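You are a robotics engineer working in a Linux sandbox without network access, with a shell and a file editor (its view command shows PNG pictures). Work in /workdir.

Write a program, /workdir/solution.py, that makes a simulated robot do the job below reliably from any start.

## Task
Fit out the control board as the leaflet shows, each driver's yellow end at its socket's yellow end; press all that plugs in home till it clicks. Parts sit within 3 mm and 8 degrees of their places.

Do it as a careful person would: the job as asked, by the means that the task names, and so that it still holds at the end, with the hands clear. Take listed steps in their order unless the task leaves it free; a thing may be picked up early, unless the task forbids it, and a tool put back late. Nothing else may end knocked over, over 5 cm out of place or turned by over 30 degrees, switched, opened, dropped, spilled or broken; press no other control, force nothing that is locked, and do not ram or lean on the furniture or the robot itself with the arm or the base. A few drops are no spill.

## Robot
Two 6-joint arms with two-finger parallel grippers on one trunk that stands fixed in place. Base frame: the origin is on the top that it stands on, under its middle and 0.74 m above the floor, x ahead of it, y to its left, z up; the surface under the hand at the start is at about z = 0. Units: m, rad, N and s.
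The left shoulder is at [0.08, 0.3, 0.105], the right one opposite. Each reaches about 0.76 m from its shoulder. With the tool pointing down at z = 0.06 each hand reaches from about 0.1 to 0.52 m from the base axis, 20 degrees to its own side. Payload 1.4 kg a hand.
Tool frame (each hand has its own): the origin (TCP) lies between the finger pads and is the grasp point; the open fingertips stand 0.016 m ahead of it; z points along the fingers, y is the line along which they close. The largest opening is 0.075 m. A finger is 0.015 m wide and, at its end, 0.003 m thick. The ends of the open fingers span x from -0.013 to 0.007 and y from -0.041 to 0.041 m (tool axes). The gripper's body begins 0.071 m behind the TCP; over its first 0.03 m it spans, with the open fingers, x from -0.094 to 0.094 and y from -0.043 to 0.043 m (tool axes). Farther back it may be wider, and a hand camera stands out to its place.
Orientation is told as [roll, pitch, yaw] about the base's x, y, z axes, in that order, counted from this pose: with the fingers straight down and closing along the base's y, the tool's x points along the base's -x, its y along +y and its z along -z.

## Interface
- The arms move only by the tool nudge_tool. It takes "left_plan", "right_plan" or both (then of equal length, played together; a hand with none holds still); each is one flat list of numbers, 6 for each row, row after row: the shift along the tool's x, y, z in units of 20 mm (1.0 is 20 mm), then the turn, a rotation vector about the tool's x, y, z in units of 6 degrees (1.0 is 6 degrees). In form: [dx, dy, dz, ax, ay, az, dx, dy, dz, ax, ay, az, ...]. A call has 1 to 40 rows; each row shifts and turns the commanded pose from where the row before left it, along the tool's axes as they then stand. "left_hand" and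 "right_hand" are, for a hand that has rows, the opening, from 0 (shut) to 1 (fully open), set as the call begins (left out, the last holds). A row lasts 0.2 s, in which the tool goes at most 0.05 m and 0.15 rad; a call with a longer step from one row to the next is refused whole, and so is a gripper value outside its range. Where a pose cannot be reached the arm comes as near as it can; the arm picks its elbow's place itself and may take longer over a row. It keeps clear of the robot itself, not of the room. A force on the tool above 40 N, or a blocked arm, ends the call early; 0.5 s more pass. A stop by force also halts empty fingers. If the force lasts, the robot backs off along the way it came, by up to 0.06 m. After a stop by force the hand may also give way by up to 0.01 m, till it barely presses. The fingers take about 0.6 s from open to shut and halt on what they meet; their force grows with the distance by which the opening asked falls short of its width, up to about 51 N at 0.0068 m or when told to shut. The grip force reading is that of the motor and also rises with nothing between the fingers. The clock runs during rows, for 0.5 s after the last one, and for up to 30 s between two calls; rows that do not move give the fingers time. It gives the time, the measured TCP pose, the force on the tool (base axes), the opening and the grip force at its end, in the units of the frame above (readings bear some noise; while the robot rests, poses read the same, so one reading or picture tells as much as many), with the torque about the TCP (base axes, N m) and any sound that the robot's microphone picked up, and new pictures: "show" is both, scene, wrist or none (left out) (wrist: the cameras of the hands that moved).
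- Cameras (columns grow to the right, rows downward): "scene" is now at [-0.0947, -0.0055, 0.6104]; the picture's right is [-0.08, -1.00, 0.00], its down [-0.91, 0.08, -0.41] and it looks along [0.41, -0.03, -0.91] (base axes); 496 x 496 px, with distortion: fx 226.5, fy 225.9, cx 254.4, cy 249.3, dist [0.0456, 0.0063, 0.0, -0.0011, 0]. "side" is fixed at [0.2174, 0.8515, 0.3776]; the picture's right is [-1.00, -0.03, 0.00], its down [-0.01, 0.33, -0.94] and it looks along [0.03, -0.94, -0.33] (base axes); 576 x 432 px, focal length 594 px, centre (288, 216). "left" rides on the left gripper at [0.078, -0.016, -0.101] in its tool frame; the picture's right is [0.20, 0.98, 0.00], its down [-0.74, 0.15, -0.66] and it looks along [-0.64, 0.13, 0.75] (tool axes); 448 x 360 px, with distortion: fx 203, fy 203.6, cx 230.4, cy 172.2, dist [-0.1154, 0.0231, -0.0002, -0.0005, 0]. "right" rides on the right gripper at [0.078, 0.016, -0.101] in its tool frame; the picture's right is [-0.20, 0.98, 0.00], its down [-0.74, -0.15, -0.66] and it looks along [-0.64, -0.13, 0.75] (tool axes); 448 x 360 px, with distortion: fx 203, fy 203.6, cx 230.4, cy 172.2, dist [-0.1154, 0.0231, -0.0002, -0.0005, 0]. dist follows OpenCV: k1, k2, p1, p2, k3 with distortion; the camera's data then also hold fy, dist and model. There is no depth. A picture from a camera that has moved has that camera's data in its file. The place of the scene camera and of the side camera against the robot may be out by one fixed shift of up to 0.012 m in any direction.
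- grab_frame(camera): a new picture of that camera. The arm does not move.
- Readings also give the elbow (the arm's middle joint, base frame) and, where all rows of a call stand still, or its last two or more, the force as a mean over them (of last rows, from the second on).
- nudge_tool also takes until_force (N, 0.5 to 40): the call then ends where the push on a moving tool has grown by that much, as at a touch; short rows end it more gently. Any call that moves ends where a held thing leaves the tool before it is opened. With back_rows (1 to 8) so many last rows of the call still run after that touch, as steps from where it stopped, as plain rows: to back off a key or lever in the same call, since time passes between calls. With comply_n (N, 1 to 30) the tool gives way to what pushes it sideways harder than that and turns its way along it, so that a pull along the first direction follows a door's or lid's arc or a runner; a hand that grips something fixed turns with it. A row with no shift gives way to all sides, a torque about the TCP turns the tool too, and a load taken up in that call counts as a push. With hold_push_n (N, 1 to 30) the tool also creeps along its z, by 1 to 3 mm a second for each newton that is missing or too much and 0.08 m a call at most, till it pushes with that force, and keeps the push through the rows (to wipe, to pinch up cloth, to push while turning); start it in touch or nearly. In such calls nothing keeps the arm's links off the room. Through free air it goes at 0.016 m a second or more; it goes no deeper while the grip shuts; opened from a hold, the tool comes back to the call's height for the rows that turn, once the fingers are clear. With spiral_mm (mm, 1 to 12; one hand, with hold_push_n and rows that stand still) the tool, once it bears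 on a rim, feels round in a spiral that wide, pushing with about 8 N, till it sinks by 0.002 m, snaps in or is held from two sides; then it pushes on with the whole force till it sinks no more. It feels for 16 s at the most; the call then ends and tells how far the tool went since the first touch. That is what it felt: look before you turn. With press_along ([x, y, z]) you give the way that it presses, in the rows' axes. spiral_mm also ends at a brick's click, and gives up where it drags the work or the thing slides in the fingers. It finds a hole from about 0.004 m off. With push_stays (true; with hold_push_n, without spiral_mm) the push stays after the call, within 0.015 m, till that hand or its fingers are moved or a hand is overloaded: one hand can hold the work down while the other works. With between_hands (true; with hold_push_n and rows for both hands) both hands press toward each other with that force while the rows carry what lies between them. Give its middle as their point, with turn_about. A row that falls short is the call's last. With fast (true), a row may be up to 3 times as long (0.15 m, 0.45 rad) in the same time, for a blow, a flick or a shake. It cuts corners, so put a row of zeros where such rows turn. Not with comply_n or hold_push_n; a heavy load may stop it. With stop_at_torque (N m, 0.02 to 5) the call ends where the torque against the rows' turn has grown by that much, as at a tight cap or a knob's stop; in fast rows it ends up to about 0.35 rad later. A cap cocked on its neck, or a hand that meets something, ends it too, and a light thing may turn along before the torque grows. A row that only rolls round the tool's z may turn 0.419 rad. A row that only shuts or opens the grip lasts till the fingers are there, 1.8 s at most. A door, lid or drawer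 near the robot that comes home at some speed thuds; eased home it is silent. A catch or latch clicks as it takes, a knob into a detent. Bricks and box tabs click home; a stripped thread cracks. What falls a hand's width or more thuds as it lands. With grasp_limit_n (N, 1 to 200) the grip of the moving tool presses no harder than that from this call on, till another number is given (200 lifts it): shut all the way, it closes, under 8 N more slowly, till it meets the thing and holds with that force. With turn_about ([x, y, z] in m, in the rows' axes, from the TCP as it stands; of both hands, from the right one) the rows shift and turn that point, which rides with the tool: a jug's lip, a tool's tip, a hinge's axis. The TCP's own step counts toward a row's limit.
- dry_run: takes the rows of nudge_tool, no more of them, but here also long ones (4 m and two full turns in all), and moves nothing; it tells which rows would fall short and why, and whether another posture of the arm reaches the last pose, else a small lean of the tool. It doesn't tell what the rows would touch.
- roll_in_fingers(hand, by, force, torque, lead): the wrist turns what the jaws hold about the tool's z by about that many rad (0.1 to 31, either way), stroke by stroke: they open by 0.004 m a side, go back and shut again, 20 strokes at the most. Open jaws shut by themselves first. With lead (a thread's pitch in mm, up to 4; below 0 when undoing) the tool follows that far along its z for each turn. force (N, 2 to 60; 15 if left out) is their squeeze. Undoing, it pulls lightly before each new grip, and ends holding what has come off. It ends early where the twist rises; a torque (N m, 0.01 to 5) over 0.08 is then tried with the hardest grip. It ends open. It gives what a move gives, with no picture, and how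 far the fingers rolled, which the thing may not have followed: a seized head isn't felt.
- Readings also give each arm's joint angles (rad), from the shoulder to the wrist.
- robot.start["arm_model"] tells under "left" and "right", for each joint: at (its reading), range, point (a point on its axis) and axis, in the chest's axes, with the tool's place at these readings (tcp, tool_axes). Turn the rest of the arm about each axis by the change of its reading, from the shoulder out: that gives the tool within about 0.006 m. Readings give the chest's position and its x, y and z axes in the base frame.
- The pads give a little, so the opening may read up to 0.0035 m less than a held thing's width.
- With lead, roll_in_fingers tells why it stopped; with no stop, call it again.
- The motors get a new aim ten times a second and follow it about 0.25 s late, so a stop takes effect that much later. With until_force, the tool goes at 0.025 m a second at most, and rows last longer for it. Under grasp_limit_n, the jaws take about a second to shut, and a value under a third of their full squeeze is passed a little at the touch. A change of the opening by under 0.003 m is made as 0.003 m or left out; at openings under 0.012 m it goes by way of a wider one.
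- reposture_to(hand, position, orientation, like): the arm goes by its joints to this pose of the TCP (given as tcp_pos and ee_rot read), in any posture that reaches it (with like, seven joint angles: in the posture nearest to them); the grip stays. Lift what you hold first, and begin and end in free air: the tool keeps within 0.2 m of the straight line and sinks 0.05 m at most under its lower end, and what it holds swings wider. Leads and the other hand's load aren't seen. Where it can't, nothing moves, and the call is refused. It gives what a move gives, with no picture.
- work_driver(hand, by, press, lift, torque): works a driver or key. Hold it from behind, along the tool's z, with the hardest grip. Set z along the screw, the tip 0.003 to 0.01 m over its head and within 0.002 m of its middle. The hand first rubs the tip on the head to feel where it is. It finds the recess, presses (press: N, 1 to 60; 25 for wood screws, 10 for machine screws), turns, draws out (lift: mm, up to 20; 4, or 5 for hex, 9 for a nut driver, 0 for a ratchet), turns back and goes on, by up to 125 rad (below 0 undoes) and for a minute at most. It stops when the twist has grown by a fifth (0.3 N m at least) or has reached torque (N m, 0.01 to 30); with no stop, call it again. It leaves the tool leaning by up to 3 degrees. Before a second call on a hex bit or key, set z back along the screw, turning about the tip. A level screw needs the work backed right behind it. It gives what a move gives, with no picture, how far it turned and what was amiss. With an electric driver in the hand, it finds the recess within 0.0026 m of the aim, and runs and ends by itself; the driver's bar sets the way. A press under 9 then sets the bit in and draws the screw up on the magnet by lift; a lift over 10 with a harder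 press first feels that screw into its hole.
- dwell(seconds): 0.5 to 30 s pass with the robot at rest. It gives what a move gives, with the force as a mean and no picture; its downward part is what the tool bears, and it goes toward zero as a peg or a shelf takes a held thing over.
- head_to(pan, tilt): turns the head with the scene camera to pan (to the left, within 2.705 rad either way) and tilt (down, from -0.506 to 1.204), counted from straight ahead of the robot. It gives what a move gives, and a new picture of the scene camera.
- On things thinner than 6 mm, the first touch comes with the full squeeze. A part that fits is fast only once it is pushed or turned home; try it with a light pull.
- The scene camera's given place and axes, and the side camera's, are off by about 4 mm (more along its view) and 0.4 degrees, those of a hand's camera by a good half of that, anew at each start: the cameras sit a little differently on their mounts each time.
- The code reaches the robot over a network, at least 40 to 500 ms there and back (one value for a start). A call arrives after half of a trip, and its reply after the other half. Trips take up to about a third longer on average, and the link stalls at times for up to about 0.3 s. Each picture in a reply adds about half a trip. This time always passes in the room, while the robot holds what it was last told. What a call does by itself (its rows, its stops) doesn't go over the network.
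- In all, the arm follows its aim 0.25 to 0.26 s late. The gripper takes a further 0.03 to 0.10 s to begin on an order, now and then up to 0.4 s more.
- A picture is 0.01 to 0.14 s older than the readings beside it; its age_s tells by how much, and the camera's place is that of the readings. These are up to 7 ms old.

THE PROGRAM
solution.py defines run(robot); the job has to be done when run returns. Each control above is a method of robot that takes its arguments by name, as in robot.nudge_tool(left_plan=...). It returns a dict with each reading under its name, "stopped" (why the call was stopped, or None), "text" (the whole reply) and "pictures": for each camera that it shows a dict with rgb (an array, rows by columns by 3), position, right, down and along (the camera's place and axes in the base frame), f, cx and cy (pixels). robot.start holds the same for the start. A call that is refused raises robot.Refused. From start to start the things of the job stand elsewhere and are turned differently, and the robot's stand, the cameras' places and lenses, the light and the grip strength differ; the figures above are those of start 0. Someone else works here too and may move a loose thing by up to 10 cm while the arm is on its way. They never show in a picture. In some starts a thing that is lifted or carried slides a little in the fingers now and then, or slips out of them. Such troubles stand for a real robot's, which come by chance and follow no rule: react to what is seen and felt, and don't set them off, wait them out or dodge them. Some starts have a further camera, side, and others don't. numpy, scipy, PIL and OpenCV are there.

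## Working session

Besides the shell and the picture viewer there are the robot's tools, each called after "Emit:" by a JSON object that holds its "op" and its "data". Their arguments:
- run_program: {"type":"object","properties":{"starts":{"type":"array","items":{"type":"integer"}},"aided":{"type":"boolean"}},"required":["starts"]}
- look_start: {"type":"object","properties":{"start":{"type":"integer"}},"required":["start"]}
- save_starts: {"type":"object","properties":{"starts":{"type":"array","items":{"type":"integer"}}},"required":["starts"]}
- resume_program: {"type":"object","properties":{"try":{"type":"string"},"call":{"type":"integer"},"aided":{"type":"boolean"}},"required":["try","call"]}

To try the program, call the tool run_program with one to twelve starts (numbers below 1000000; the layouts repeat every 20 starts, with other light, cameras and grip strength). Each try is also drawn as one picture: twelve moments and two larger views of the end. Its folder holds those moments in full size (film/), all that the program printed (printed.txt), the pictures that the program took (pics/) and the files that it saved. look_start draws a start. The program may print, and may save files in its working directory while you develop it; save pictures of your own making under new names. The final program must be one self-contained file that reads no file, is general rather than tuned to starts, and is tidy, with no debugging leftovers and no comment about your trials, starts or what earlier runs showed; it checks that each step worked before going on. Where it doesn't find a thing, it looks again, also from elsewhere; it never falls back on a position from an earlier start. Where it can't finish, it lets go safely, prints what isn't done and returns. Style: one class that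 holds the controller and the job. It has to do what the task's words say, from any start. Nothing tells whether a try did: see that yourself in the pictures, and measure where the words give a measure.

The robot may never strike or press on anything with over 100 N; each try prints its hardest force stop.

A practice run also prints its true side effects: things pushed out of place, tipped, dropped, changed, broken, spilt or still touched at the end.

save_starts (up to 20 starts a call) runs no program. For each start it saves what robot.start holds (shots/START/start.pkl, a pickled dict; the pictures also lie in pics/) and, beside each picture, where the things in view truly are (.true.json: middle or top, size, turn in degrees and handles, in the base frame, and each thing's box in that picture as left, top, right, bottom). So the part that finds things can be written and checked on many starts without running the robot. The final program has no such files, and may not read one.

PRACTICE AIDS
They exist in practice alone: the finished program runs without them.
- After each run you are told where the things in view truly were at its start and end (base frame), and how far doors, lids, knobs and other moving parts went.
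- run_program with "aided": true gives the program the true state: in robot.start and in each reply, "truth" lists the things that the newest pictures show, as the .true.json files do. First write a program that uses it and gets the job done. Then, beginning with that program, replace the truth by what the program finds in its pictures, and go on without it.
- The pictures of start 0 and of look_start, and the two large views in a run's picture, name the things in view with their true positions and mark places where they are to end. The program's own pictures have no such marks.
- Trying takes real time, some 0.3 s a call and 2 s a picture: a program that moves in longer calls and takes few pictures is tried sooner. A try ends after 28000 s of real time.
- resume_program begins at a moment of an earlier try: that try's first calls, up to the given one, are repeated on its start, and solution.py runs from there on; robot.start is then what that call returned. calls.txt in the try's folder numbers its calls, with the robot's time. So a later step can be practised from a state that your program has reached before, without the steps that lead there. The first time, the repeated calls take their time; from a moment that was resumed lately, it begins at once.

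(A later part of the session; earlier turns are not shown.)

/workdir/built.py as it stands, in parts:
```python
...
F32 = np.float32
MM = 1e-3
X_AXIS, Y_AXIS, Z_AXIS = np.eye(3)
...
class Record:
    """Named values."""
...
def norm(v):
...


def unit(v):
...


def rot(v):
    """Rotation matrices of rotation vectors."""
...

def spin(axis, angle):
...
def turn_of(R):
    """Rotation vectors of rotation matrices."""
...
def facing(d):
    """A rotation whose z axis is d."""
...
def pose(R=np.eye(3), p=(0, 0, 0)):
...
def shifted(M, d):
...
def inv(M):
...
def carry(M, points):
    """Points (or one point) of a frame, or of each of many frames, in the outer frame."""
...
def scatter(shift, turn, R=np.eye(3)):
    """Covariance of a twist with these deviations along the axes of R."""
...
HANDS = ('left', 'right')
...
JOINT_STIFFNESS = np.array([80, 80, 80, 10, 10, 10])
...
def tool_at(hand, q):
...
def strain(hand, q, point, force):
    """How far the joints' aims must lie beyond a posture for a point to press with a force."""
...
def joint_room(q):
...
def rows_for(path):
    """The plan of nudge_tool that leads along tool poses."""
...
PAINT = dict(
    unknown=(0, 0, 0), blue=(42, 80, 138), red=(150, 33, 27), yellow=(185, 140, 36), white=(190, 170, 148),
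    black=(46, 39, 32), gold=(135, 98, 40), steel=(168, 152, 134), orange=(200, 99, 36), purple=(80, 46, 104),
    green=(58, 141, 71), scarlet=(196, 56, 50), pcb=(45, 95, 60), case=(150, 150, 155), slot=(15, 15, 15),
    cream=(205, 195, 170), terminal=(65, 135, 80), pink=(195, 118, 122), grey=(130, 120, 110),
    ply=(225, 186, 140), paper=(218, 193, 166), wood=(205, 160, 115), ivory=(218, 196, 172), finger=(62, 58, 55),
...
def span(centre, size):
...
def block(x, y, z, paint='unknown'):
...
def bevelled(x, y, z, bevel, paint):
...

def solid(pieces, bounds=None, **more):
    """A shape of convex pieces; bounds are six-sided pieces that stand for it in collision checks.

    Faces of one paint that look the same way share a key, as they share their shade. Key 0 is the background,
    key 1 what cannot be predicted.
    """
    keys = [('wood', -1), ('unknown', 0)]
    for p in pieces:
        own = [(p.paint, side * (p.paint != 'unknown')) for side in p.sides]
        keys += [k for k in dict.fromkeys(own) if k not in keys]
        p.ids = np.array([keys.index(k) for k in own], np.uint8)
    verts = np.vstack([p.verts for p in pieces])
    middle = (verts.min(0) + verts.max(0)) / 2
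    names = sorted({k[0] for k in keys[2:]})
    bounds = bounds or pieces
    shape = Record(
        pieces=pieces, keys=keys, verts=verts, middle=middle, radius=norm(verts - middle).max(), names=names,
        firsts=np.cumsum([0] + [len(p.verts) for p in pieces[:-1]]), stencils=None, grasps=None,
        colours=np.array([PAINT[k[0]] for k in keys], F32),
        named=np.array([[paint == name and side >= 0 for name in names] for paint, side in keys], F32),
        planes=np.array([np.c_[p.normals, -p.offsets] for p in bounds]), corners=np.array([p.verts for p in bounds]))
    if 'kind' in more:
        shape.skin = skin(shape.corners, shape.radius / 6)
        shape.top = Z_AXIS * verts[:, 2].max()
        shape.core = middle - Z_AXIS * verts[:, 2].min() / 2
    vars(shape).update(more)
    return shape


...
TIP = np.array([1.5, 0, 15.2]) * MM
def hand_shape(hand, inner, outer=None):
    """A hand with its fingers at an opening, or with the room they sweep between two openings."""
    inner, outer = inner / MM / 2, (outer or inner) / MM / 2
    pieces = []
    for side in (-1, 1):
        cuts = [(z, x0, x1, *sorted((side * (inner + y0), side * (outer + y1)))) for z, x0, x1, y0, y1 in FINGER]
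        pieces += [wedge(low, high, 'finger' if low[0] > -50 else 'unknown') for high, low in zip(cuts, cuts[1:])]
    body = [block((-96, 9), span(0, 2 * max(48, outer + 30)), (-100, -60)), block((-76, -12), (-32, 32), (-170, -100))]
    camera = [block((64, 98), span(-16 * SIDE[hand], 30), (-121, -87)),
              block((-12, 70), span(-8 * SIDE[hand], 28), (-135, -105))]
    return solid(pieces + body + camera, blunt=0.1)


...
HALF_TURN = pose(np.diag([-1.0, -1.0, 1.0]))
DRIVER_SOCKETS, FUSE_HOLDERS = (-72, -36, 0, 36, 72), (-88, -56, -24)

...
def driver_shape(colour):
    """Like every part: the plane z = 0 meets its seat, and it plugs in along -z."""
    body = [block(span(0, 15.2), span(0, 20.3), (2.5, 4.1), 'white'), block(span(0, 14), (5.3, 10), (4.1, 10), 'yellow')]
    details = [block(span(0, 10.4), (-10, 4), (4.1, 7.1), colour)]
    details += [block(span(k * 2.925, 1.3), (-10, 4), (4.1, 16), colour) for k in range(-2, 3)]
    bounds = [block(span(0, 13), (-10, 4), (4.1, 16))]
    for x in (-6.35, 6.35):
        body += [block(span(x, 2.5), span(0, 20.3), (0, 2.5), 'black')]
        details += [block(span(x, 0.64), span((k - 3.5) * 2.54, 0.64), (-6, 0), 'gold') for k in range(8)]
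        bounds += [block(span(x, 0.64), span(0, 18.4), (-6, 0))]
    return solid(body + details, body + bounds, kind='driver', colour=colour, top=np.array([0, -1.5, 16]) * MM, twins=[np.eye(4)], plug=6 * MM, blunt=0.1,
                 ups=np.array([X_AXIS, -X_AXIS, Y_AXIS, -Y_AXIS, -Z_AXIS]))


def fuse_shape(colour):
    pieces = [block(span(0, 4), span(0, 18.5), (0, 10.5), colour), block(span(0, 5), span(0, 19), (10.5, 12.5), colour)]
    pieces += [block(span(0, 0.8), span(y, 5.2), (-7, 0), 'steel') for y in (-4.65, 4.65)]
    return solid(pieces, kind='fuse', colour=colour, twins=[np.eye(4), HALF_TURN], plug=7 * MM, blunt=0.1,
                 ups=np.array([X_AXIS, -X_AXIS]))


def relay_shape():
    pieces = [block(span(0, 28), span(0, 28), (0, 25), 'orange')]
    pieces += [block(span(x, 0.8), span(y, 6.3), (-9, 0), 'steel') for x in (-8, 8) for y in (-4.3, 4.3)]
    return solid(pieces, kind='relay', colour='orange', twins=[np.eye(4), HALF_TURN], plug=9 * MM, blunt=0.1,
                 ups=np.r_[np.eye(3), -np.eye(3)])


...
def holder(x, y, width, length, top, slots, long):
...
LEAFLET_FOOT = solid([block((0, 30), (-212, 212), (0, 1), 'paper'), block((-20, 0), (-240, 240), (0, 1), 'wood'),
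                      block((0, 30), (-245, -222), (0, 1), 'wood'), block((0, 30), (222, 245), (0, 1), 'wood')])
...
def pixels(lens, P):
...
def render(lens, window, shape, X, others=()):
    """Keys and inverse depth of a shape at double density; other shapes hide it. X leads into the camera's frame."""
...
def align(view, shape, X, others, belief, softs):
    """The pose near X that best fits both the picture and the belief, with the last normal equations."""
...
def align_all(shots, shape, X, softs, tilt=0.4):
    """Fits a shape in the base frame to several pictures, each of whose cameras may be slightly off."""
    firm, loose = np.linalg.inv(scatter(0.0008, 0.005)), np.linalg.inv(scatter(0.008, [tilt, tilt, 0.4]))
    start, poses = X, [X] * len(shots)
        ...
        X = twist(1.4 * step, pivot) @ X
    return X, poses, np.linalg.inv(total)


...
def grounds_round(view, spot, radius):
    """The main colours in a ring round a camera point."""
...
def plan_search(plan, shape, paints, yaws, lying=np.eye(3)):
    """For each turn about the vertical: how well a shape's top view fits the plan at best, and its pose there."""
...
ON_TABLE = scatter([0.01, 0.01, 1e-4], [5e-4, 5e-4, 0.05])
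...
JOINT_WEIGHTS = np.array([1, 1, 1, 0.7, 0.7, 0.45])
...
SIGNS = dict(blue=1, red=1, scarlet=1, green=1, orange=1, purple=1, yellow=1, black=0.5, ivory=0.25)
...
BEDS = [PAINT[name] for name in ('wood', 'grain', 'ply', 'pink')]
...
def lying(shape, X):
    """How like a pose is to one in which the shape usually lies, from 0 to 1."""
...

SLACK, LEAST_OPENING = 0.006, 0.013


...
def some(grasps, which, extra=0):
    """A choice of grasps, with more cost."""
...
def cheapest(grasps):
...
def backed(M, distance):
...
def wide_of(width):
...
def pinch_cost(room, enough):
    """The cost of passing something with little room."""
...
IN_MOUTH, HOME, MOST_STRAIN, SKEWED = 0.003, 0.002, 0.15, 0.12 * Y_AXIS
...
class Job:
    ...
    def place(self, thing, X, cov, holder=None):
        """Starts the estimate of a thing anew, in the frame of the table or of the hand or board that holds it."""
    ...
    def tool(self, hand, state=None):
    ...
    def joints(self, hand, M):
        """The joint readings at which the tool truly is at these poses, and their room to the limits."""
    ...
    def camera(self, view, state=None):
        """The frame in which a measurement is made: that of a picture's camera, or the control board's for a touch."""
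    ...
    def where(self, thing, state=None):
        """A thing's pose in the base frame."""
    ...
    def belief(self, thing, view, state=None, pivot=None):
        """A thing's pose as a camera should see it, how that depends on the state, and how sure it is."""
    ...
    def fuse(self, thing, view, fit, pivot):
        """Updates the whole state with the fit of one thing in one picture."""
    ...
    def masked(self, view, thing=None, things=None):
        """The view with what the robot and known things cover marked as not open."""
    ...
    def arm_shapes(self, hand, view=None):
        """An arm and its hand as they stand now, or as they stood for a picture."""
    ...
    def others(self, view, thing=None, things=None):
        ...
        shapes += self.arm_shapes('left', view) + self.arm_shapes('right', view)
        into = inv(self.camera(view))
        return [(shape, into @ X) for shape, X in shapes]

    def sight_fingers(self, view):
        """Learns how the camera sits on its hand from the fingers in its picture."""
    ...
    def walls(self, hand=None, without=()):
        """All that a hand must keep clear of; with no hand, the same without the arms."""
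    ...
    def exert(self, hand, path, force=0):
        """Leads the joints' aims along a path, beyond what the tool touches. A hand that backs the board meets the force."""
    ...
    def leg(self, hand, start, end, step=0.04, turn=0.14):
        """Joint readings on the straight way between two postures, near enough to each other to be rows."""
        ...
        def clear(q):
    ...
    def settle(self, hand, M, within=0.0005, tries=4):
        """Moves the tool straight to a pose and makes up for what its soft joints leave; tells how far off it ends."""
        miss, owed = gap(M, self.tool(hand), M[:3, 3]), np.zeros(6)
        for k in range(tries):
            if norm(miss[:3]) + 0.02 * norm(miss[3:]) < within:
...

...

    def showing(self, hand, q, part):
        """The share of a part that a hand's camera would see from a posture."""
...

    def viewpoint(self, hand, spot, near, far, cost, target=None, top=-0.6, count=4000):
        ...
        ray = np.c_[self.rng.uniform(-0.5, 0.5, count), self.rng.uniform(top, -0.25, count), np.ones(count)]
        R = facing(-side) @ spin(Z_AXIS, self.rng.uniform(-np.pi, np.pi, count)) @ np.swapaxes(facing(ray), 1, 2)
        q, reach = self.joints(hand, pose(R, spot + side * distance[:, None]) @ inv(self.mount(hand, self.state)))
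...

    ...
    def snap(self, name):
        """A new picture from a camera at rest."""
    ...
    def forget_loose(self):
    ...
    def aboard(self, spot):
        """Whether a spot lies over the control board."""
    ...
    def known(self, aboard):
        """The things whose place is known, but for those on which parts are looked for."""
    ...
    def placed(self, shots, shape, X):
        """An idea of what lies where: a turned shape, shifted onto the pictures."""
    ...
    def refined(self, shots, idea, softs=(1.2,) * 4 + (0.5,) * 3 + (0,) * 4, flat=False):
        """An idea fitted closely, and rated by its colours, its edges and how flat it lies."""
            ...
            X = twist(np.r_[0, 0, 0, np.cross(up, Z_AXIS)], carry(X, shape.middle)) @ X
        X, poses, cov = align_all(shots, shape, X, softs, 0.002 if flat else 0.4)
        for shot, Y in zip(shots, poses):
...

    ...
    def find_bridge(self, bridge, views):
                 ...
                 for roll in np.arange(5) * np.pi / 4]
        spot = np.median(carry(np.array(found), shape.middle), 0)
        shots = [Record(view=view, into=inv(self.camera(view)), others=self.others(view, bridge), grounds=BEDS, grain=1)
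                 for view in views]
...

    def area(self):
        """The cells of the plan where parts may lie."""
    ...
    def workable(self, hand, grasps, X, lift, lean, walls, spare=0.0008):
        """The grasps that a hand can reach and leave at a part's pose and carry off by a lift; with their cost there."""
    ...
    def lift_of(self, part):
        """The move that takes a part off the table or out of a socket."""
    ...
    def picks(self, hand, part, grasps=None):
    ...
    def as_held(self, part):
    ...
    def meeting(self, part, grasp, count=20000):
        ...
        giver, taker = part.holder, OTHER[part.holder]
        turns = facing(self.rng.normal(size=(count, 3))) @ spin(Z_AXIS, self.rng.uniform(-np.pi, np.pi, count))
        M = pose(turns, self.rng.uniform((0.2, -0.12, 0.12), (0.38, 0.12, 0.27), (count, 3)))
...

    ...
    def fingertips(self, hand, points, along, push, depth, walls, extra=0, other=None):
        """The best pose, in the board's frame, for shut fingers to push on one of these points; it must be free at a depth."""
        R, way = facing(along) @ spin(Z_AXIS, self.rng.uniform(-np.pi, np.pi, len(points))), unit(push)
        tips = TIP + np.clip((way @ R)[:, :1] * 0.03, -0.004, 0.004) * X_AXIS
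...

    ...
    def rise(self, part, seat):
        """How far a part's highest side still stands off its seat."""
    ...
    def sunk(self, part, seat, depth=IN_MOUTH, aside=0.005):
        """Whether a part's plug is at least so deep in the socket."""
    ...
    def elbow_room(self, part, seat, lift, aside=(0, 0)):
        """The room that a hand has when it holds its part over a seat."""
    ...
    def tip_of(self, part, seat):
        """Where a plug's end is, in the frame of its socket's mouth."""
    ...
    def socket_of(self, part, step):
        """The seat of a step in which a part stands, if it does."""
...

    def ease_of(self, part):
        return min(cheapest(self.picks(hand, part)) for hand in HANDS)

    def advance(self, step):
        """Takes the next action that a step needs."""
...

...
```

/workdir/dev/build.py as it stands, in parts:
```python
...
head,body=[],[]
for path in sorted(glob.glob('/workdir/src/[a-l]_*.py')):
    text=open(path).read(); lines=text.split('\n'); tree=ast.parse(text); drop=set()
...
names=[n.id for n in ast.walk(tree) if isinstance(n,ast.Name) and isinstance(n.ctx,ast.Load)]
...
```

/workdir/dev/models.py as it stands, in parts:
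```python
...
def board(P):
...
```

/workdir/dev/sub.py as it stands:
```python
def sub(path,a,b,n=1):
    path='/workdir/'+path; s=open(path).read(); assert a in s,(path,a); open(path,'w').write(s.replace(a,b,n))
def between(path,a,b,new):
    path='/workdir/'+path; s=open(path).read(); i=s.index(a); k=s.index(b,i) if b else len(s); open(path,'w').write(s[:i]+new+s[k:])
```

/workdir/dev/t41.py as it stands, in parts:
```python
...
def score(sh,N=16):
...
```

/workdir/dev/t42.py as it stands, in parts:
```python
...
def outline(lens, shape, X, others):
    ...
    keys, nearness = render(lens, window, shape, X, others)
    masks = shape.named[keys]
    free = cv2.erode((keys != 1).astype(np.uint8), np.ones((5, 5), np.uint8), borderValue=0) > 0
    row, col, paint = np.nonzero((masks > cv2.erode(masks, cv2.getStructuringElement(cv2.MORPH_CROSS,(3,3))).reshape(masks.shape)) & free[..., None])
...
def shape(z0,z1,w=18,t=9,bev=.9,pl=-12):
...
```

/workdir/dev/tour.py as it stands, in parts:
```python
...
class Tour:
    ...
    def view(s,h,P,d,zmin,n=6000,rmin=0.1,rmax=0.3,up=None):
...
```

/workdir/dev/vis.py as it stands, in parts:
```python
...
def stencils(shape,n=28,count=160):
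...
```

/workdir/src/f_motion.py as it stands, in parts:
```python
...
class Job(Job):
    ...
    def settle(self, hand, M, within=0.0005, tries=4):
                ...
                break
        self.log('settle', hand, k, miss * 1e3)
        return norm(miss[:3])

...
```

```bash
cd /workdir/dev; awk 'length>120 && !/self.log/ && !/fit.words/ {n=split(FILENAME,a,"/"); print substr(a[n],1,1)":"FNR":"$0}' ../src/*.py
```

```text
c:93:    body = [block(span(0, 15.2), span(0, 20.3), (2.5, 4.1), 'white'), block(span(0, 14), (5.3, 10), (4.1, 10), 'yellow')]
c:101:    return solid(body + details, body + bounds, kind='driver', colour=colour, top=np.array([0, -1.5, 16]) * MM, twins=[np.eye(4)], plug=6 * MM, blunt=0.1,
c:123:    return solid(pieces + [shield], pieces, kind='radio', colour='purple', twins=[np.eye(4), HALF_TURN], plug=6 * MM, blunt=0.1,
c:129:    return solid([bevelled(*body[:2], (-1.5, 40.5), 0.9, 'ivory'), plug], [block(*body), plug], kind='stick', colour='ivory',
c:138:    return solid(deck + details, deck + legs, kind='bridge', colour='grey', twins=[np.eye(4), HALF_TURN], plug=16.4 * MM,
c:151:    return [Record(name=name, shape=shape, part=None, presses=0, shifts=0, seat=pose(spin(X_AXIS, np.pi / 2 * (shape.kind == 'stick')), np.array(at) * MM))
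c:162:        groups = [holder(x, y, 22.5, 29.3, 19, (-6.35, 6.35), 21.6) for x, y in ((-65, -75), (0, -75), (65, -75), (0, 0))]
d:212:    masks, free = shape.named[keys], cv2.erode((keys != 1).astype(np.uint8), np.ones((5, 5), np.uint8), borderValue=0) > 0
d:241:    return Record(X=X, score=score[top[0]] - 0.012 * best @ firmness @ best, length=length, info=J.T * weight @ J, pull=np.zeros(6))
d:249:    """Moves a large shape onto the picture by matching patches round its marks; also tells how many of how many agree."""
d:354:    centres = carry(pose(rolls, spot), np.pad(shifts[scores.argmax(0)] - slack, [(0, 0), (0, 0), (0, 1)]) * stencils.cell)
d:414:        match = sum(cv2.filter2D(plan[..., k], -1, cv2.warpAffine(masks[..., shape.names.index(paint)], turn, (size, size)),
e:209:        """Measures the control board or a parts board in a picture; tells whether it is there, or None if little shows."""
e:223:            fit = align(view, shape, X, others, belief, [(0, 4)]) if seen else align(view, shape, belief.X, others, belief, [(1, 5), (0, 5)])
f:63:        """Leads the joints' aims along a path, beyond what the tool touches. A hand that backs the board meets the force."""
f:68:            options[backer.hand + '_plan'], self.aims[backer.hand] = rows_for(tool_at(backer.hand, aims)).ravel().tolist(), aims[-1]
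f:145:            self.exert(hand, self.leg(hand, self.aims[hand], self.q[hand], *((0.01, 0.04) if self.backer else (0.02, 0.08))))
f:182:        seen, whole = ((render(lens, window, part.shape, X, others)[0] > 1).sum() for others in (self.others(view, part), ()))
f:196:            sight = spot + side[some, None] * np.geomspace(0.01 if target else 0.18 * distance[some], distance[some], 24).T[..., None]
g:31:        """Measures the control board in a picture; if it has been moved, it is searched for and the step is given up."""
g:34:            before, scene = carry(self.board.X, self.board.shape.marks), view if view.name == 'scene' else self.snap('scene')
g:44:        found = plan_search(np.concatenate([plan, -plan], -1), LEAFLET_FOOT, ['paper', 'wood'], np.radians(np.arange(-20, 21, 2)))
g:64:        plan = self.plan(views, 0.018, ['pink', 'ply'], [PAINT[name] for name in ('wood', 'grain', 'paper', 'orange', 'scarlet')])
g:69:        if tray.X is not None and norm(carry(found[0][1], tray.shape.marks) - carry(tray.X, tray.shape.marks)).max() > 0.025:
h:4:QUARTER_TURNS = turn_of((spin(Z_AXIS, np.arange(4)[:, None] * np.pi / 2) @ facing(np.r_[np.eye(3), -np.eye(3)])).reshape(-1, 3, 3))
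h:38:        view.signs = (signs * np.array([*SIGNS.values()], F32)).max(-1) * self.masked(view, things=self.known(aboard)).open
h:43:        return Record(view=view, into=into, others=self.others(view, thing), grain=carry(into, spot)[2] / view.lens.f / MM,
h:49:        grid = np.stack(np.meshgrid(spot[0] + steps, spot[1] + steps, steps + 0.031 + 0.04 * self.aboard(spot)), -1).reshape(21, -1, 3)
h:75:        return Record(value=value * len(shots) + 150 * lying(shape, X), shape=shape, X=shifted(poses[0], middle - middles[0]))
h:89:        return Record(value=colour * len(shots) + 0.4 * edges + 150 * lying(shape, X), shape=shape, X=X, colour=colour, edges=edges)
h:120:                   scatter([0.002, 0.002, 0.0007 if rests else 0.002], np.array([0.04, 0.04, 0.06]) * min(1, 0.04 / shape.radius)))
h:137:        ideas = [self.refined(shots, self.placed(shots, shape, shifted(X, 0.004 * Z_AXIS)), [3] * 5 + [1.5] * 5 + [0.5] * 5)
h:149:        """Spots on the table, or on the control board, where the pictures show something unknown; the clearest first."""
h:176:            total = 3 * np.maximum((side @ np.array(sides).T).max(1) - 0.55, 0) + 4 * np.maximum(0.5 - side[:, 2], 0) + 8 * far
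i:12:        steps = [np.arange(a + cell / 2, b, cell) if k != axis else [0] for k, (a, b) in enumerate(zip(low.min(0), high.max(0)))]
i:23:                across, depth = np.meshgrid(np.linspace(-1, 1, 5) * min((x1 - x0) / 4, 0.02), [3.5, 4.5, 6, 8, 10.5, 14, 19])
i:28:                touch = (under & body & (abs(back - 0.0125) < 0.0105) & (x > -0.014)) & (faces[:, None] > reach[..., None] - 0.0012)
i:32:                    rows.append((pose(R, R @ origins[k] + offset), reach[:, k].sum(), points[touch[:, k].all(0) | touch[0, k]].mean(0) + offset, area[k]))
i:79:        rough = Record(G=inv(X) @ pose(R, tips - R @ TIP), width=width, give=width, contact=0 * tips, firm=cost + 3, cost=cost)
i:90:            apart = norm(carry(grasps.G, TIP) - carry(G, TIP)) / 0.006, norm(norm(grasps.G[:, :3, :3] - G[:3, :3])) / 0.6
i:95:        """The grasps that a hand can reach and leave at a part's pose and carry off by a lift; with their cost there."""
i:109:        return some(grasps, keep, (0.7 * pinch_cost(aside, 0.004) + (0.4 + 200 * spare) * pinch_cost(room, spare))[keep])
i:116:        return self.workable(hand, grasps or self.grasps(part.shape), self.where(part), self.lift_of(part), 1.0, self.walls(None, [part]))
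i:119:        """The grasps with which a hand can plug a part in, each with the seat, in the board's frame, that it leads to."""
i:123:            fits = self.workable(hand, grasps, X, (step.shape.plug + 0.02) * unit(X[:3, 2] + Z_AXIS), 0.75, walls, 0.006)
i:125:            fits.cost += 0.6 * fits.cost + 60 * norm(fits.contact[:, :2]) + 1.5 * norm(aim) + 3 * (joint_room(fits.q + aim) < 0.03)
i:145:            cost[a, b] = np.where(room > 0.0005, 1 + 2.5 * pinch_cost(room, 0.005) + 3 * np.maximum(rel[a, b, 2, 2], 0), np.inf)
i:152:        starts = {part.holder: self.as_held(part)} if part.holder in HANDS else {hand: self.picks(hand, part) for hand in HANDS}
i:170:                plans.append(Record(cost=total.min(), hands=hands, grasps=[some(*pair) for pair in zip(layers, chosen)]))
j:4:SLIPS = {None: scatter([0.004, 0.004, 0.0003], [0.03, 0.03, 0.15]), 'board': scatter([0.0015, 0.0015, 0.004], [0.1, 0.1, 0.06]),
j:22:        grounds = [*BEDS, PAINT['pcb']] if shape.kind == 'bridge' else grounds_round(view, belief.pivot, 1.5 * shape.radius)
j:38:                fit.there = max(colour + 0.5 * fit.edges / area, fit.edges / area + 0.3 * (part.holder in HANDS)) > 0.2 - 0.5 * fit.near
j:52:        doubt = scatter([1e-4, 1e-4, norm(belief.pivot) / size], np.array([lean, lean, 0.15]) / size, facing(belief.pivot))
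j:63:        """Measures the boards and a part in a picture from a hand; tells what was seen of the control board and the part."""
j:78:            return 3 * ((side @ own) ** 2 + (side[:, 2] - 0.45) ** 2 + np.maximum(side @ axis, 0) * (part.shape.kind == 'stick')) + 10 * far
j:106:        room = self.room(hand, q, self.walls(hand, [part]), np.array([grasp.width, wide_of(grasp.width)])[:, None, None], False).min()
j:166:        (a, reach_a), (b, reach_b) = (self.joints(hand, np.array([T[keep], backed(T[keep], 0.055)])) for hand, T in ((giver, M), (taker, N)))
j:167:        cost = 3 * pinch_cost(np.minimum(reach_a, reach_b).min(0), 0.35) + 0.2 * norm((a[0] - self.q[giver]) * JOINT_WEIGHTS) + 3 * M[keep, 2, 3]
j:172:            arms = [self.arm_shapes(hand, Record(q={hand: q[0, k]}, opening=self.opening))[:-1] for hand, q in ((giver, a), (taker, b))]
j:196:        R = facing(0.4 * self.rng.normal(size=(count, 3)) - Z_AXIS) @ spin(Z_AXIS, self.rng.uniform(-np.pi, np.pi, count))
j:204:        cost = pinch_cost(reach.min(0), 0.3) + 3 * norm(spots - (0.3, 0, 0)) + 200 * drop - 3 * (X[:, 2, :3] @ shape.ups.T).max(1)
j:224:        for hand, grasps in sorted(((hand, self.picks(hand, part, rough)) for hand in HANDS), key=lambda pair: cheapest(pair[1])):
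k:33:        """The best pose, in the board's frame, for shut fingers to push on one of these points; it must be free at a depth."""
k:44:            room = np.minimum(self.room(hand, q[:, some], walls, 0, False), self.room(hand, q[:, some], other, 0, False) - 0.022).min(0)
k:47:                return Record(cost=cost[k], hand=hand, q=q[0, k], M=inv(self.board.X) @ M[k], point=carry(inv(M[k]), points[k]))
k:91:        return self.rise(part, seat) < part.shape.plug - depth and norm(off[:3] * [1, 1, 0.2]) < aside and norm(off[3:]) < 60 * aside
k:97:        self.fuse(part, self.board, Record(X=X, info=ways @ ways.T, pull=np.zeros(6)), carry(X, -part.shape.plug * Z_AXIS))
k:100:        """Where to aim beside the seat, when the part did not go in with the tool at these poses in the seat's frame."""
k:141:        """Leads a plug's end toward an aim while it presses with a force; tells where it gets. All is in the seat's frame."""
k:149:                 mouth[:3, :3].T @ self.reply[hand + '_contact_force'], norm(np.array(self.reply[OTHER[hand] + '_contact_force'])), self.reply.get('heard', ''))
k:153:        """Strokes one edge of a level plug up and down its wall; tells the aim at which the socket has caught it, or None."""
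k:156:        up, lag = np.sign(mouth[2, 1]), 0.002 + 3 * strain(hand, self.q[hand], mouth[:3, 3], Z_AXIS) ** 2 @ JOINT_STIFFNESS
k:171:        """Lets the socket catch one edge of a level plug, draws the rest in sideways and straightens it; tells whether it could."""
k:172:        side = max((1, -1), key=lambda side: self.elbow_room(part, seat @ pose(rot(side * SKEWED)), part.shape.plug - IN_MOUTH))
k:229:            forces = BRIDGE_FORCES if part.shape.kind == 'bridge' else [10, 14, 18, 22] if attempt % 2 == 0 else [14, 18, 22, 26]
k:235:        """Feels a part into a socket in the board's side while the other hand backs the board; tells whether it went in."""
k:246:            self.settle(hand, shifted(self.tool(hand), (0.005 - self.tip_of(part, seat)[2]) * self.where(part)[:3, 2]), 0.002)
k:275:        options = [self.fingertips(hand, np.tile(top, (1500, 1)), along, forces[-2] * way, depth, walls) for hand in HANDS]
l:13:        return next((seat for seat in step.seat @ np.array(step.shape.twins) if self.sunk(part, seat, depth, aside)), None)
l:37:        parts = held or [part for part in self.parts if part.shape is step.shape and part.X is not None and part not in fitted]
l:40:        part = min(parts, key=lambda part: part.holder is None and self.socket_of(part, step) is None and self.ease_of(part))
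l:62:        """Runs an action; after a setback the hands are drawn back and the board is checked. Tells whether it worked."""
```

```bash
cd /workdir/dev; rm -rf /workdir/src_before_tidy; cp -r /workdir/src /workdir/src_before_tidy; cat > e7.py <<'EOF'
from sub import *
import glob
F={p.split('/')[-1][0]:'src/'+p.split('/')[-1] for p in glob.glob('/workdir/src/[a-l]_*.py')}
L={k:open('/workdir/'+p).read().split('\n') for k,p in F.items()}
def line(k,n,new,count=1):
    assert L[k][n-1] is not None
    L[k][n-1]=new
    for i in range(1,count): L[k][n-1+i]=None
line('c',93,"""    body = [block(span(0, 15.2), span(0, 20.3), (2.5, 4.1), 'white'),
            block(span(0, 14), (5.3, 10), (4.1, 10), 'yellow')]""")
line('c',101,"""    return solid(body + details, body + bounds, kind='driver', colour=colour, twins=[np.eye(4)], plug=6 * MM,
                 top=np.array([0, -1.5, 16]) * MM, ups=np.array([X_AXIS, -X_AXIS, Y_AXIS, -Y_AXIS, -Z_AXIS]))""",2)
line('c',123,"""    return solid(pieces + [shield], pieces, kind='radio', colour='purple', twins=EITHER_WAY, plug=6 * MM,""")
line('c',129,"""    return solid([bevelled(*body[:2], (-1.5, 40.5), 0.9, 'ivory'), plug], [block(*body), plug], kind='stick',
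                 colour='ivory', twins=EITHER_WAY, plug=12 * MM, ups=np.array([Y_AXIS, -Y_AXIS]))""",2)
line('c',138,"""    return solid(deck + details, deck + legs, kind='bridge', colour='grey', twins=EITHER_WAY, plug=16.4 * MM,
                 ups=np.array([Y_AXIS, -Y_AXIS, Z_AXIS, -Z_AXIS]))""",2)
line('c',151,"""    return [Record(name=name, shape=shape, part=None, presses=0, shifts=0,
                   seat=pose(spin(X_AXIS, np.pi / 2 * (shape.kind == 'stick')), np.array(at) * MM))""")
line('c',162,"""        groups = [holder(x, y, 22.5, 29.3, 19, (-6.35, 6.35), 21.6)
                  for x, y in ((-65, -75), (0, -75), (65, -75), (0, 0))]""")
line('d',212,"""    masks = shape.named[keys]
    free = cv2.erode((keys != 1).astype(np.uint8), np.ones((5, 5), np.uint8), borderValue=0) > 0""")
line('d',241,"""    return Record(X=X, score=score[top[0]] - 0.012 * best @ firmness @ best, length=length,
                  info=J.T * weight @ J, pull=np.zeros(6))""")
line('d',249,'''    """Moves a large shape onto the picture by matching patches round its marks; tells how many of how many agree."""''')
line('d',354,"""    offsets = np.pad(shifts[scores.argmax(0)] - slack, [(0, 0), (0, 0), (0, 1)]) * stencils.cell
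    centres = carry(pose(rolls, spot), offsets)""")
line('d',414,"""        turned = [cv2.warpAffine(masks[..., shape.names.index(paint)], turn, (size, size)) for paint in paints]
        match = sum(cv2.filter2D(plan[..., k], -1, mask, borderType=cv2.BORDER_CONSTANT)
                    for k, mask in enumerate(turned))""",2)
line('e',209,'''        """Measures one of the boards in a picture; tells whether it is there, or None if little of it shows."""''')
line('e',223,"""            start, softs = (X, [(0, 4)]) if seen else (belief.X, [(1, 5), (0, 5)])
            fit = align(view, shape, start, others, belief, softs)""")
line('f',63,'''        """Leads the joints' aims along a path, beyond what the tool touches. A backing hand meets the force."""''')
line('f',68,"""            options[backer.hand + '_plan'] = rows_for(tool_at(backer.hand, aims)).ravel().tolist()
            self.aims[backer.hand] = aims[-1]""")
line('f',145,"""            step, turn = (0.01, 0.04) if self.backer else (0.02, 0.08)
            self.exert(hand, self.leg(hand, self.aims[hand], self.q[hand], step, turn))""")
line('f',182,"""        seen, whole = ((render(lens, window, part.shape, X, others)[0] > 1).sum()
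                       for others in (self.others(view, part), ()))""")
line('f',196,"""            along = np.geomspace(0.01 if target else 0.18 * distance[some], distance[some], 24).T
            sight = spot + side[some, None] * along[..., None]""")
line('g',31,'''        """Measures the control board in a picture; if it has been moved, it is found anew and the step is given up."""''')
line('g',34,"""            before = carry(self.board.X, self.board.shape.marks)
            scene = view if view.name == 'scene' else self.snap('scene')""")
line('g',44,"""        yaws = np.radians(np.arange(-20, 21, 2))
        found = plan_search(np.concatenate([plan, -plan], -1), LEAFLET_FOOT, ['paper', 'wood'], yaws)""")
line('g',64,"""        grounds = [PAINT[name] for name in ('wood', 'grain', 'paper', 'orange', 'scarlet')]
        plan = self.plan(views, 0.018, ['pink', 'ply'], grounds)""")
line('g',68,"""        X = plan_search(plan, tray.shape, ['pink', 'ply'], np.radians(np.arange(-120, -59, 2)))[0][1]
        if tray.X is not None and norm(carry(X, tray.shape.marks) - carry(tray.X, tray.shape.marks)).max() > 0.025:
            self.forget_loose()
        self.place(tray, X, ON_TABLE)""",4)
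line('h',4,"""QUARTER_TURNS = turn_of(np.concatenate([spin(Z_AXIS, k * np.pi / 2) @ facing(np.r_[np.eye(3), -np.eye(3)])
                                        for k in range(4)]))""")
line('h',38,"""        uncovered = self.masked(view, things=self.known(aboard)).open
        view.signs = (signs * np.array([*SIGNS.values()], F32)).max(-1) * uncovered""")
line('h',42,"""        into = inv(self.camera(view))
        seen = carry(into, spot)
        return Record(view=view, into=into, others=self.others(view, thing), grain=seen[2] / view.lens.f / MM,
                      grounds=[*grounds_round(view, seen, radius), PAINT['pink']])""",3)
line('h',49,"""        heights = steps + 0.031 + 0.04 * self.aboard(spot)
        grid = np.stack(np.meshgrid(spot[0] + steps, spot[1] + steps, heights), -1).reshape(len(steps), -1, 3)""")
line('h',75,"""        return Record(value=value * len(shots) + 150 * lying(shape, X), shape=shape,
                      X=shifted(poses[0], middle - middles[0]))""")
line('h',89,"""        return Record(value=colour * len(shots) + 0.4 * edges + 150 * lying(shape, X), shape=shape, X=X)""")
line('h',119,"""        cov = scatter([0.002, 0.002, 0.0007 if rests else 0.002],
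                      np.array([0.04, 0.04, 0.06]) * min(1, 0.04 / shape.radius))
        self.place(part, shifted(X, rests * lifts[clear.argmax()] * Z_AXIS), cov)""",2)
line('h',137,"""        softs = [3] * 5 + [1.5] * 5 + [0.5] * 5
        ideas = [self.refined(shots, self.placed(shots, shape, shifted(X, 0.004 * Z_AXIS)), softs) for X in found]""",2)
line('h',149,'''        """Spots on the table, or on the control board, where the pictures show something unknown, clearest first."""''')
line('h',176,"""            alike_side = np.maximum((side @ np.array(sides).T).max(1) - 0.55, 0)
            total = 3 * alike_side + 4 * np.maximum(0.5 - side[:, 2], 0) + 8 * far""")
line('i',12,"""        steps = [np.arange(a + cell / 2, b, cell) if k != axis else [0]
                 for k, (a, b) in enumerate(zip(low.min(0), high.max(0)))]""")
line('i',23,"""                across, depth = np.meshgrid(np.linspace(-1, 1, 5) * min((x1 - x0) / 4, 0.02), GRASP_DEPTHS)""")
line('i',3,"""SLACK, LEAST_OPENING = 0.006, 0.013
GRASP_DEPTHS = [3.5, 4.5, 6, 8, 10.5, 14, 19]""")
line('i',28,"""                pads = under & body & (abs(back - 0.0125) < 0.0105) & (x > -0.014)
                touch = pads & (faces[:, None] > reach[..., None] - 0.0012)""")
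line('i',32,"""                    contact = points[touch[0, k]].mean(0) + offset
                    rows.append((pose(R, R @ origins[k] + offset), reach[:, k].sum(), contact, area[k]))""")
line('i',79,"""        rough = Record(G=inv(X) @ pose(R, tips - R @ TIP), width=width, give=width, contact=0 * tips,
                       firm=cost + 3, cost=cost)""")
line('i',90,"""            apart, turned = norm(carry(grasps.G, TIP) - carry(G, TIP)), norm(norm(grasps.G[:, :3, :3] - G[:3, :3]))
            cost += 0.4 + 2 * np.exp(-(apart / 0.006) ** 2 - (turned / 0.6) ** 2)""",2)
line('i',95,'''        """The grasps that a hand can reach and leave at a part's pose and carry off by a lift, with their cost."""''')
line('i',108,"""        keep, cost = room > -0.0015, 0.7 * pinch_cost(aside, 0.004) + (0.4 + 200 * spare) * pinch_cost(room, spare)
        return some(grasps, keep, cost[keep])""",2)
line('i',116,"""        grasps = grasps or self.grasps(part.shape)
        return self.workable(hand, grasps, self.where(part), self.lift_of(part), 1.0, self.walls(None, [part]))""")
line('i',119,'''        """The grasps with which a hand can plug a part in, each with its seat in the board's frame."""''')
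line('i',123,"""            lift = (step.shape.plug + 0.02) * unit(X[:3, 2] + Z_AXIS)
            fits = self.workable(hand, grasps, X, lift, 0.75, walls, 0.006)""")
line('i',125,"""            fits.cost += 0.6 * fits.cost + 60 * norm(fits.contact[:, :2])
            fits.cost += 1.5 * norm(aim) + 3 * (joint_room(fits.q + aim) < 0.03)""")
line('i',145,"""            awkward = 1 + 2.5 * pinch_cost(room, 0.005) + 3 * np.maximum(rel[a, b, 2, 2], 0)
            cost[a, b] = np.where(room > 0.0005, awkward, np.inf)""")
line('i',152,"""        if part.holder in HANDS:
            starts = {part.holder: self.as_held(part)}
        else:
            starts = {hand: self.picks(hand, part) for hand in HANDS}""")
line('i',170,"""                chain = [some(*pair) for pair in zip(layers, chosen)]
                plans.append(Record(cost=total.min(), hands=hands, grasps=chain))""")
line('j',4,"""SLIPS = {None: scatter([0.004, 0.004, 0.0003], [0.03, 0.03, 0.15]),
         'board': scatter([0.0015, 0.0015, 0.004], [0.1, 0.1, 0.06]),""")
line('j',21,"""        shape, others, held = part.shape, self.others(view, part), part.holder in HANDS
        grounds = [*BEDS, PAINT['pcb']]
        if shape.kind != 'bridge':
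            grounds = grounds_round(view, belief.pivot, 1.5 * shape.radius)""",2)
line('j',34,"""                fit.value = fit.score + (0.05 + 8 / fit.length + 0.4 * held) * fit.near
                fit.there = fit.score + 2 * max(colour, 0) > 2.1 or held
            else:
                edges = fit.edges / area
                fit.value = colour + edges + (0.1 + 40 / area) * fit.near
                fit.there = max(colour + 0.5 * edges, edges + 0.3 * held) > 0.2 - 0.5 * fit.near""",5)
line('j',52,"""        doubt = scatter([1e-4, 1e-4, norm(belief.pivot) / size], np.array([lean, lean, 0.15]) / size,
                        facing(belief.pivot))""")
line('j',63,'''        """Measures the boards and a part with a hand's camera; tells whether control board and part were seen."""''')
line('j',78,"""            behind = np.maximum(side @ axis, 0) * (part.shape.kind == 'stick')
            return 3 * ((side @ own) ** 2 + (side[:, 2] - 0.45) ** 2 + behind) + 10 * far""")
line('j',106,"""        openings = np.array([grasp.width, wide_of(grasp.width)])[:, None, None]
        room = self.room(hand, q, self.walls(hand, [part]), openings, False).min()""")
line('j',166,"""        (a, reach_a), (b, reach_b) = (self.joints(hand, np.array([T[keep], backed(T[keep], 0.055)]))
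                                      for hand, T in ((giver, M), (taker, N)))
        cost = 3 * pinch_cost(np.minimum(reach_a, reach_b).min(0), 0.35)
        cost += 0.2 * norm((a[0] - self.q[giver]) * JOINT_WEIGHTS) + 3 * M[keep, 2, 3]""",2)
line('j',172,"""            arms = [self.arm_shapes(hand, Record(q={hand: q[0, k]}, opening=self.opening))[:-1]
                    for hand, q in ((giver, a), (taker, b))]""")
line('j',196,"""        R = self.rolled(0.4 * self.rng.normal(size=(count, 3)) - Z_AXIS)""")
line('j',204,"""        flat = (X[:, 2, :3] @ shape.ups.T).max(1)
        cost = pinch_cost(reach.min(0), 0.3) + 3 * norm(spots - (0.3, 0, 0)) + 200 * drop - 3 * flat""")
line('j',224,"""        options = [(hand, self.picks(hand, part, rough)) for hand in HANDS]
        for hand, grasps in sorted(options, key=lambda option: cheapest(option[1])):""")
line('k',33,'''        """The best pose, in the board's frame, for shut fingers to push on one of these points down to a depth."""''')
line('k',44,"""            room = np.minimum(self.room(hand, q[:, some], walls, 0, False),
                              self.room(hand, q[:, some], other, 0, False) - 0.022).min(0)""")
line('k',47,"""                return Record(cost=cost[k], hand=hand, M=inv(self.board.X) @ M[k], point=carry(inv(M[k]), points[k]))""")
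line('k',91,"""        in_line = norm(off[:3] * [1, 1, 0.2]) < aside and norm(off[3:]) < 60 * aside
        return in_line and self.rise(part, seat) < part.shape.plug - depth""")
line('k',97,"""        felt = Record(X=X, info=ways @ ways.T, pull=np.zeros(6))
        self.fuse(part, self.board, felt, carry(X, -part.shape.plug * Z_AXIS))""")
line('k',100,'''        """Where to aim beside the seat, when the part did not go in with the tool at these poses in its frame."""''')
line('k',141,'''        """Leads a plug's end toward an aim while it presses with a force, in the seat's frame; tells where it gets."""''')
line('k',153,'''        """Strokes one edge of a level plug up and down its wall; tells the aim at which the socket has caught it."""''')
line('k',156,"""        up = np.sign(mouth[2, 1])
        lag = 0.002 + 3 * strain(hand, self.q[hand], mouth[:3, 3], Z_AXIS) ** 2 @ JOINT_STIFFNESS""")
line('k',171,'''        """Lets the socket catch one edge of a level plug and draws the rest in sideways; tells whether it could."""''')
line('k',172,"""        lift = part.shape.plug - IN_MOUTH
        side = max((1, -1), key=lambda side: self.elbow_room(part, seat @ pose(rot(side * SKEWED)), lift))""")
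line('k',229,"""            forces = BRIDGE_FORCES if part.shape.kind == 'bridge' else PLUG_FORCES[attempt % 2]""")
line('k',6,"""FEELING = np.array([0, 0, -4.0])
PLUG_FORCES, HOME_FORCES, BRIDGE_FORCES = ([10, 14, 18, 22], [14, 18, 22, 26]), [12, 18, 22, 26], [8, 13]""")
line('k',235,'''        """Feels a part into a socket in the board's side, which the other hand backs; tells whether it went in."""''')
line('k',246,"""            out = (0.005 - self.tip_of(part, seat)[2]) * self.where(part)[:3, 2]
            self.settle(hand, shifted(self.tool(hand), out), 0.002)""")
line('k',273,"""        points, along = np.tile(top, (1500, 1)), way + 0.25 * self.rng.normal(size=(1500, 3))
        forces = BRIDGE_FORCES if part.shape.kind == 'bridge' else HOME_FORCES
        options = [self.fingertips(hand, points, along, forces[-2] * way, depth, walls) for hand in HANDS]""",3)
line('l',13,"""        seats = step.seat @ np.array(step.shape.twins)
        return next((seat for seat in seats if self.sunk(part, seat, depth, aside)), None)""")
line('l',37,"""        parts = held or [part for part in self.parts
                         if part.shape is step.shape and part.X is not None and part not in fitted]""")
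line('l',40,"""        part = min(parts, key=lambda part: self.trouble_with(part, step))""")
line('l',62,'''        """Runs an action and tells whether it worked; after a setback the hands draw back and the board is checked."""''')
for k,p in F.items(): open('/workdir/'+p,'w').write('\n'.join(l for l in L[k] if l is not None))
between(F['l'],"    def ease_of(","    def advance(",'''    def trouble_with(self, part, step):
        """The cost of getting hold of a part for a step; none if it is held or stands in the step's socket."""
        if part.holder is not None or self.socket_of(part, step) is not None:
            return 0
        return min(cheapest(self.picks(hand, part)) for hand in HANDS)

''')
sub(F['b'],"def solid(pieces, bounds=None, **more):","def solid(pieces, bounds=None, blunt=0.1, **more):")
sub(F['b'],"    key 1 what cannot be predicted.\n","    key 1 what cannot be predicted. No fit of the shape is believed to better than blunt pixels.\n")
sub(F['b'],"stencils=None, grasps=None,","blunt=blunt, stencils=None, grasps=None,")
sub(F['c'],", blunt=0.1)",")",9)
sub(F['c'],"""twins=[np.eye(4), HALF_TURN], plug=7 * MM, blunt=0.1,
                 ups""","twins=EITHER_WAY, plug=7 * MM, ups")
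sub(F['c'],"""twins=[np.eye(4), HALF_TURN], plug=9 * MM, blunt=0.1,
                 ups""","twins=EITHER_WAY, plug=9 * MM, ups")
sub(F['c'],"DRIVER_SOCKETS, FUSE","EITHER_WAY = [np.eye(4), HALF_TURN]\nDRIVER_SOCKETS, FUSE")
sub(F['c'],'''    """Like every part: the plane z = 0 meets its seat, and it plugs in along -z."""''','''    """Like every part, it plugs in along -z by the length plug, till the plane z = 0 meets its seat.

    twins are the ways round in which a part fits, ups the directions that point up when it lies loose.
    """''')
sub(F['d'],"return X, poses, np.linalg.inv(total)","return X, poses")
sub(F['h'],"X, poses, cov = align_all","X, poses = align_all")
sub(F['h'],"        spot = np.median(carry(np.array(found), shape.middle), 0)\n","")
sub(F['f'],"        for k in range(tries):","        for _ in range(tries):")
sub(F['f'],"self.log('settle', hand, k, ","self.log('settle', hand, _, ")
sub(F['f'],"    def showing(",'''    def rolled(self, directions):
        """Rotations whose z axes are these directions, each rolled by a random angle."""
        return facing(directions) @ spin(Z_AXIS, self.rng.uniform(-np.pi, np.pi, len(directions)))

    def showing(''')
sub(F['f'],"facing(-side) @ spin(Z_AXIS, self.rng.uniform(-np.pi, np.pi, count))","self.rolled(-side)")
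sub(F['j'],"facing(self.rng.normal(size=(count, 3))) @ spin(Z_AXIS, self.rng.uniform(-np.pi, np.pi, count))","self.rolled(self.rng.normal(size=(count, 3)))")
sub(F['k'],"facing(along) @ spin(Z_AXIS, self.rng.uniform(-np.pi, np.pi, len(points)))","self.rolled(along)")
EOF
python3 e7.py; python3 build.py; awk 'length>120 {print FNR": "$0}' ../built.py; diff -r ../src_before_tidy ../src -x __pycache__ | grep -c '^[<>]'; cat /tmp/dry_a.txt
```

```text
2511 lines; 0 over 120
300
17 undone [] sim 818 cpu 71 |X LR LR R |Y LR LR R |Z1 LR LR R |Z2 LRL LRL RL X(left hand has missed the drive) RL X(left hand has missed the drive) RL6 X(left hand has missed the drive) RL7 X(left hand has missed the drive) RL RL L |extr LR LR R |10 RL RL L |15 RL RL L |30 RL RL L |rela LR LR R |radi L L |memo RL RL L |fan R R
```

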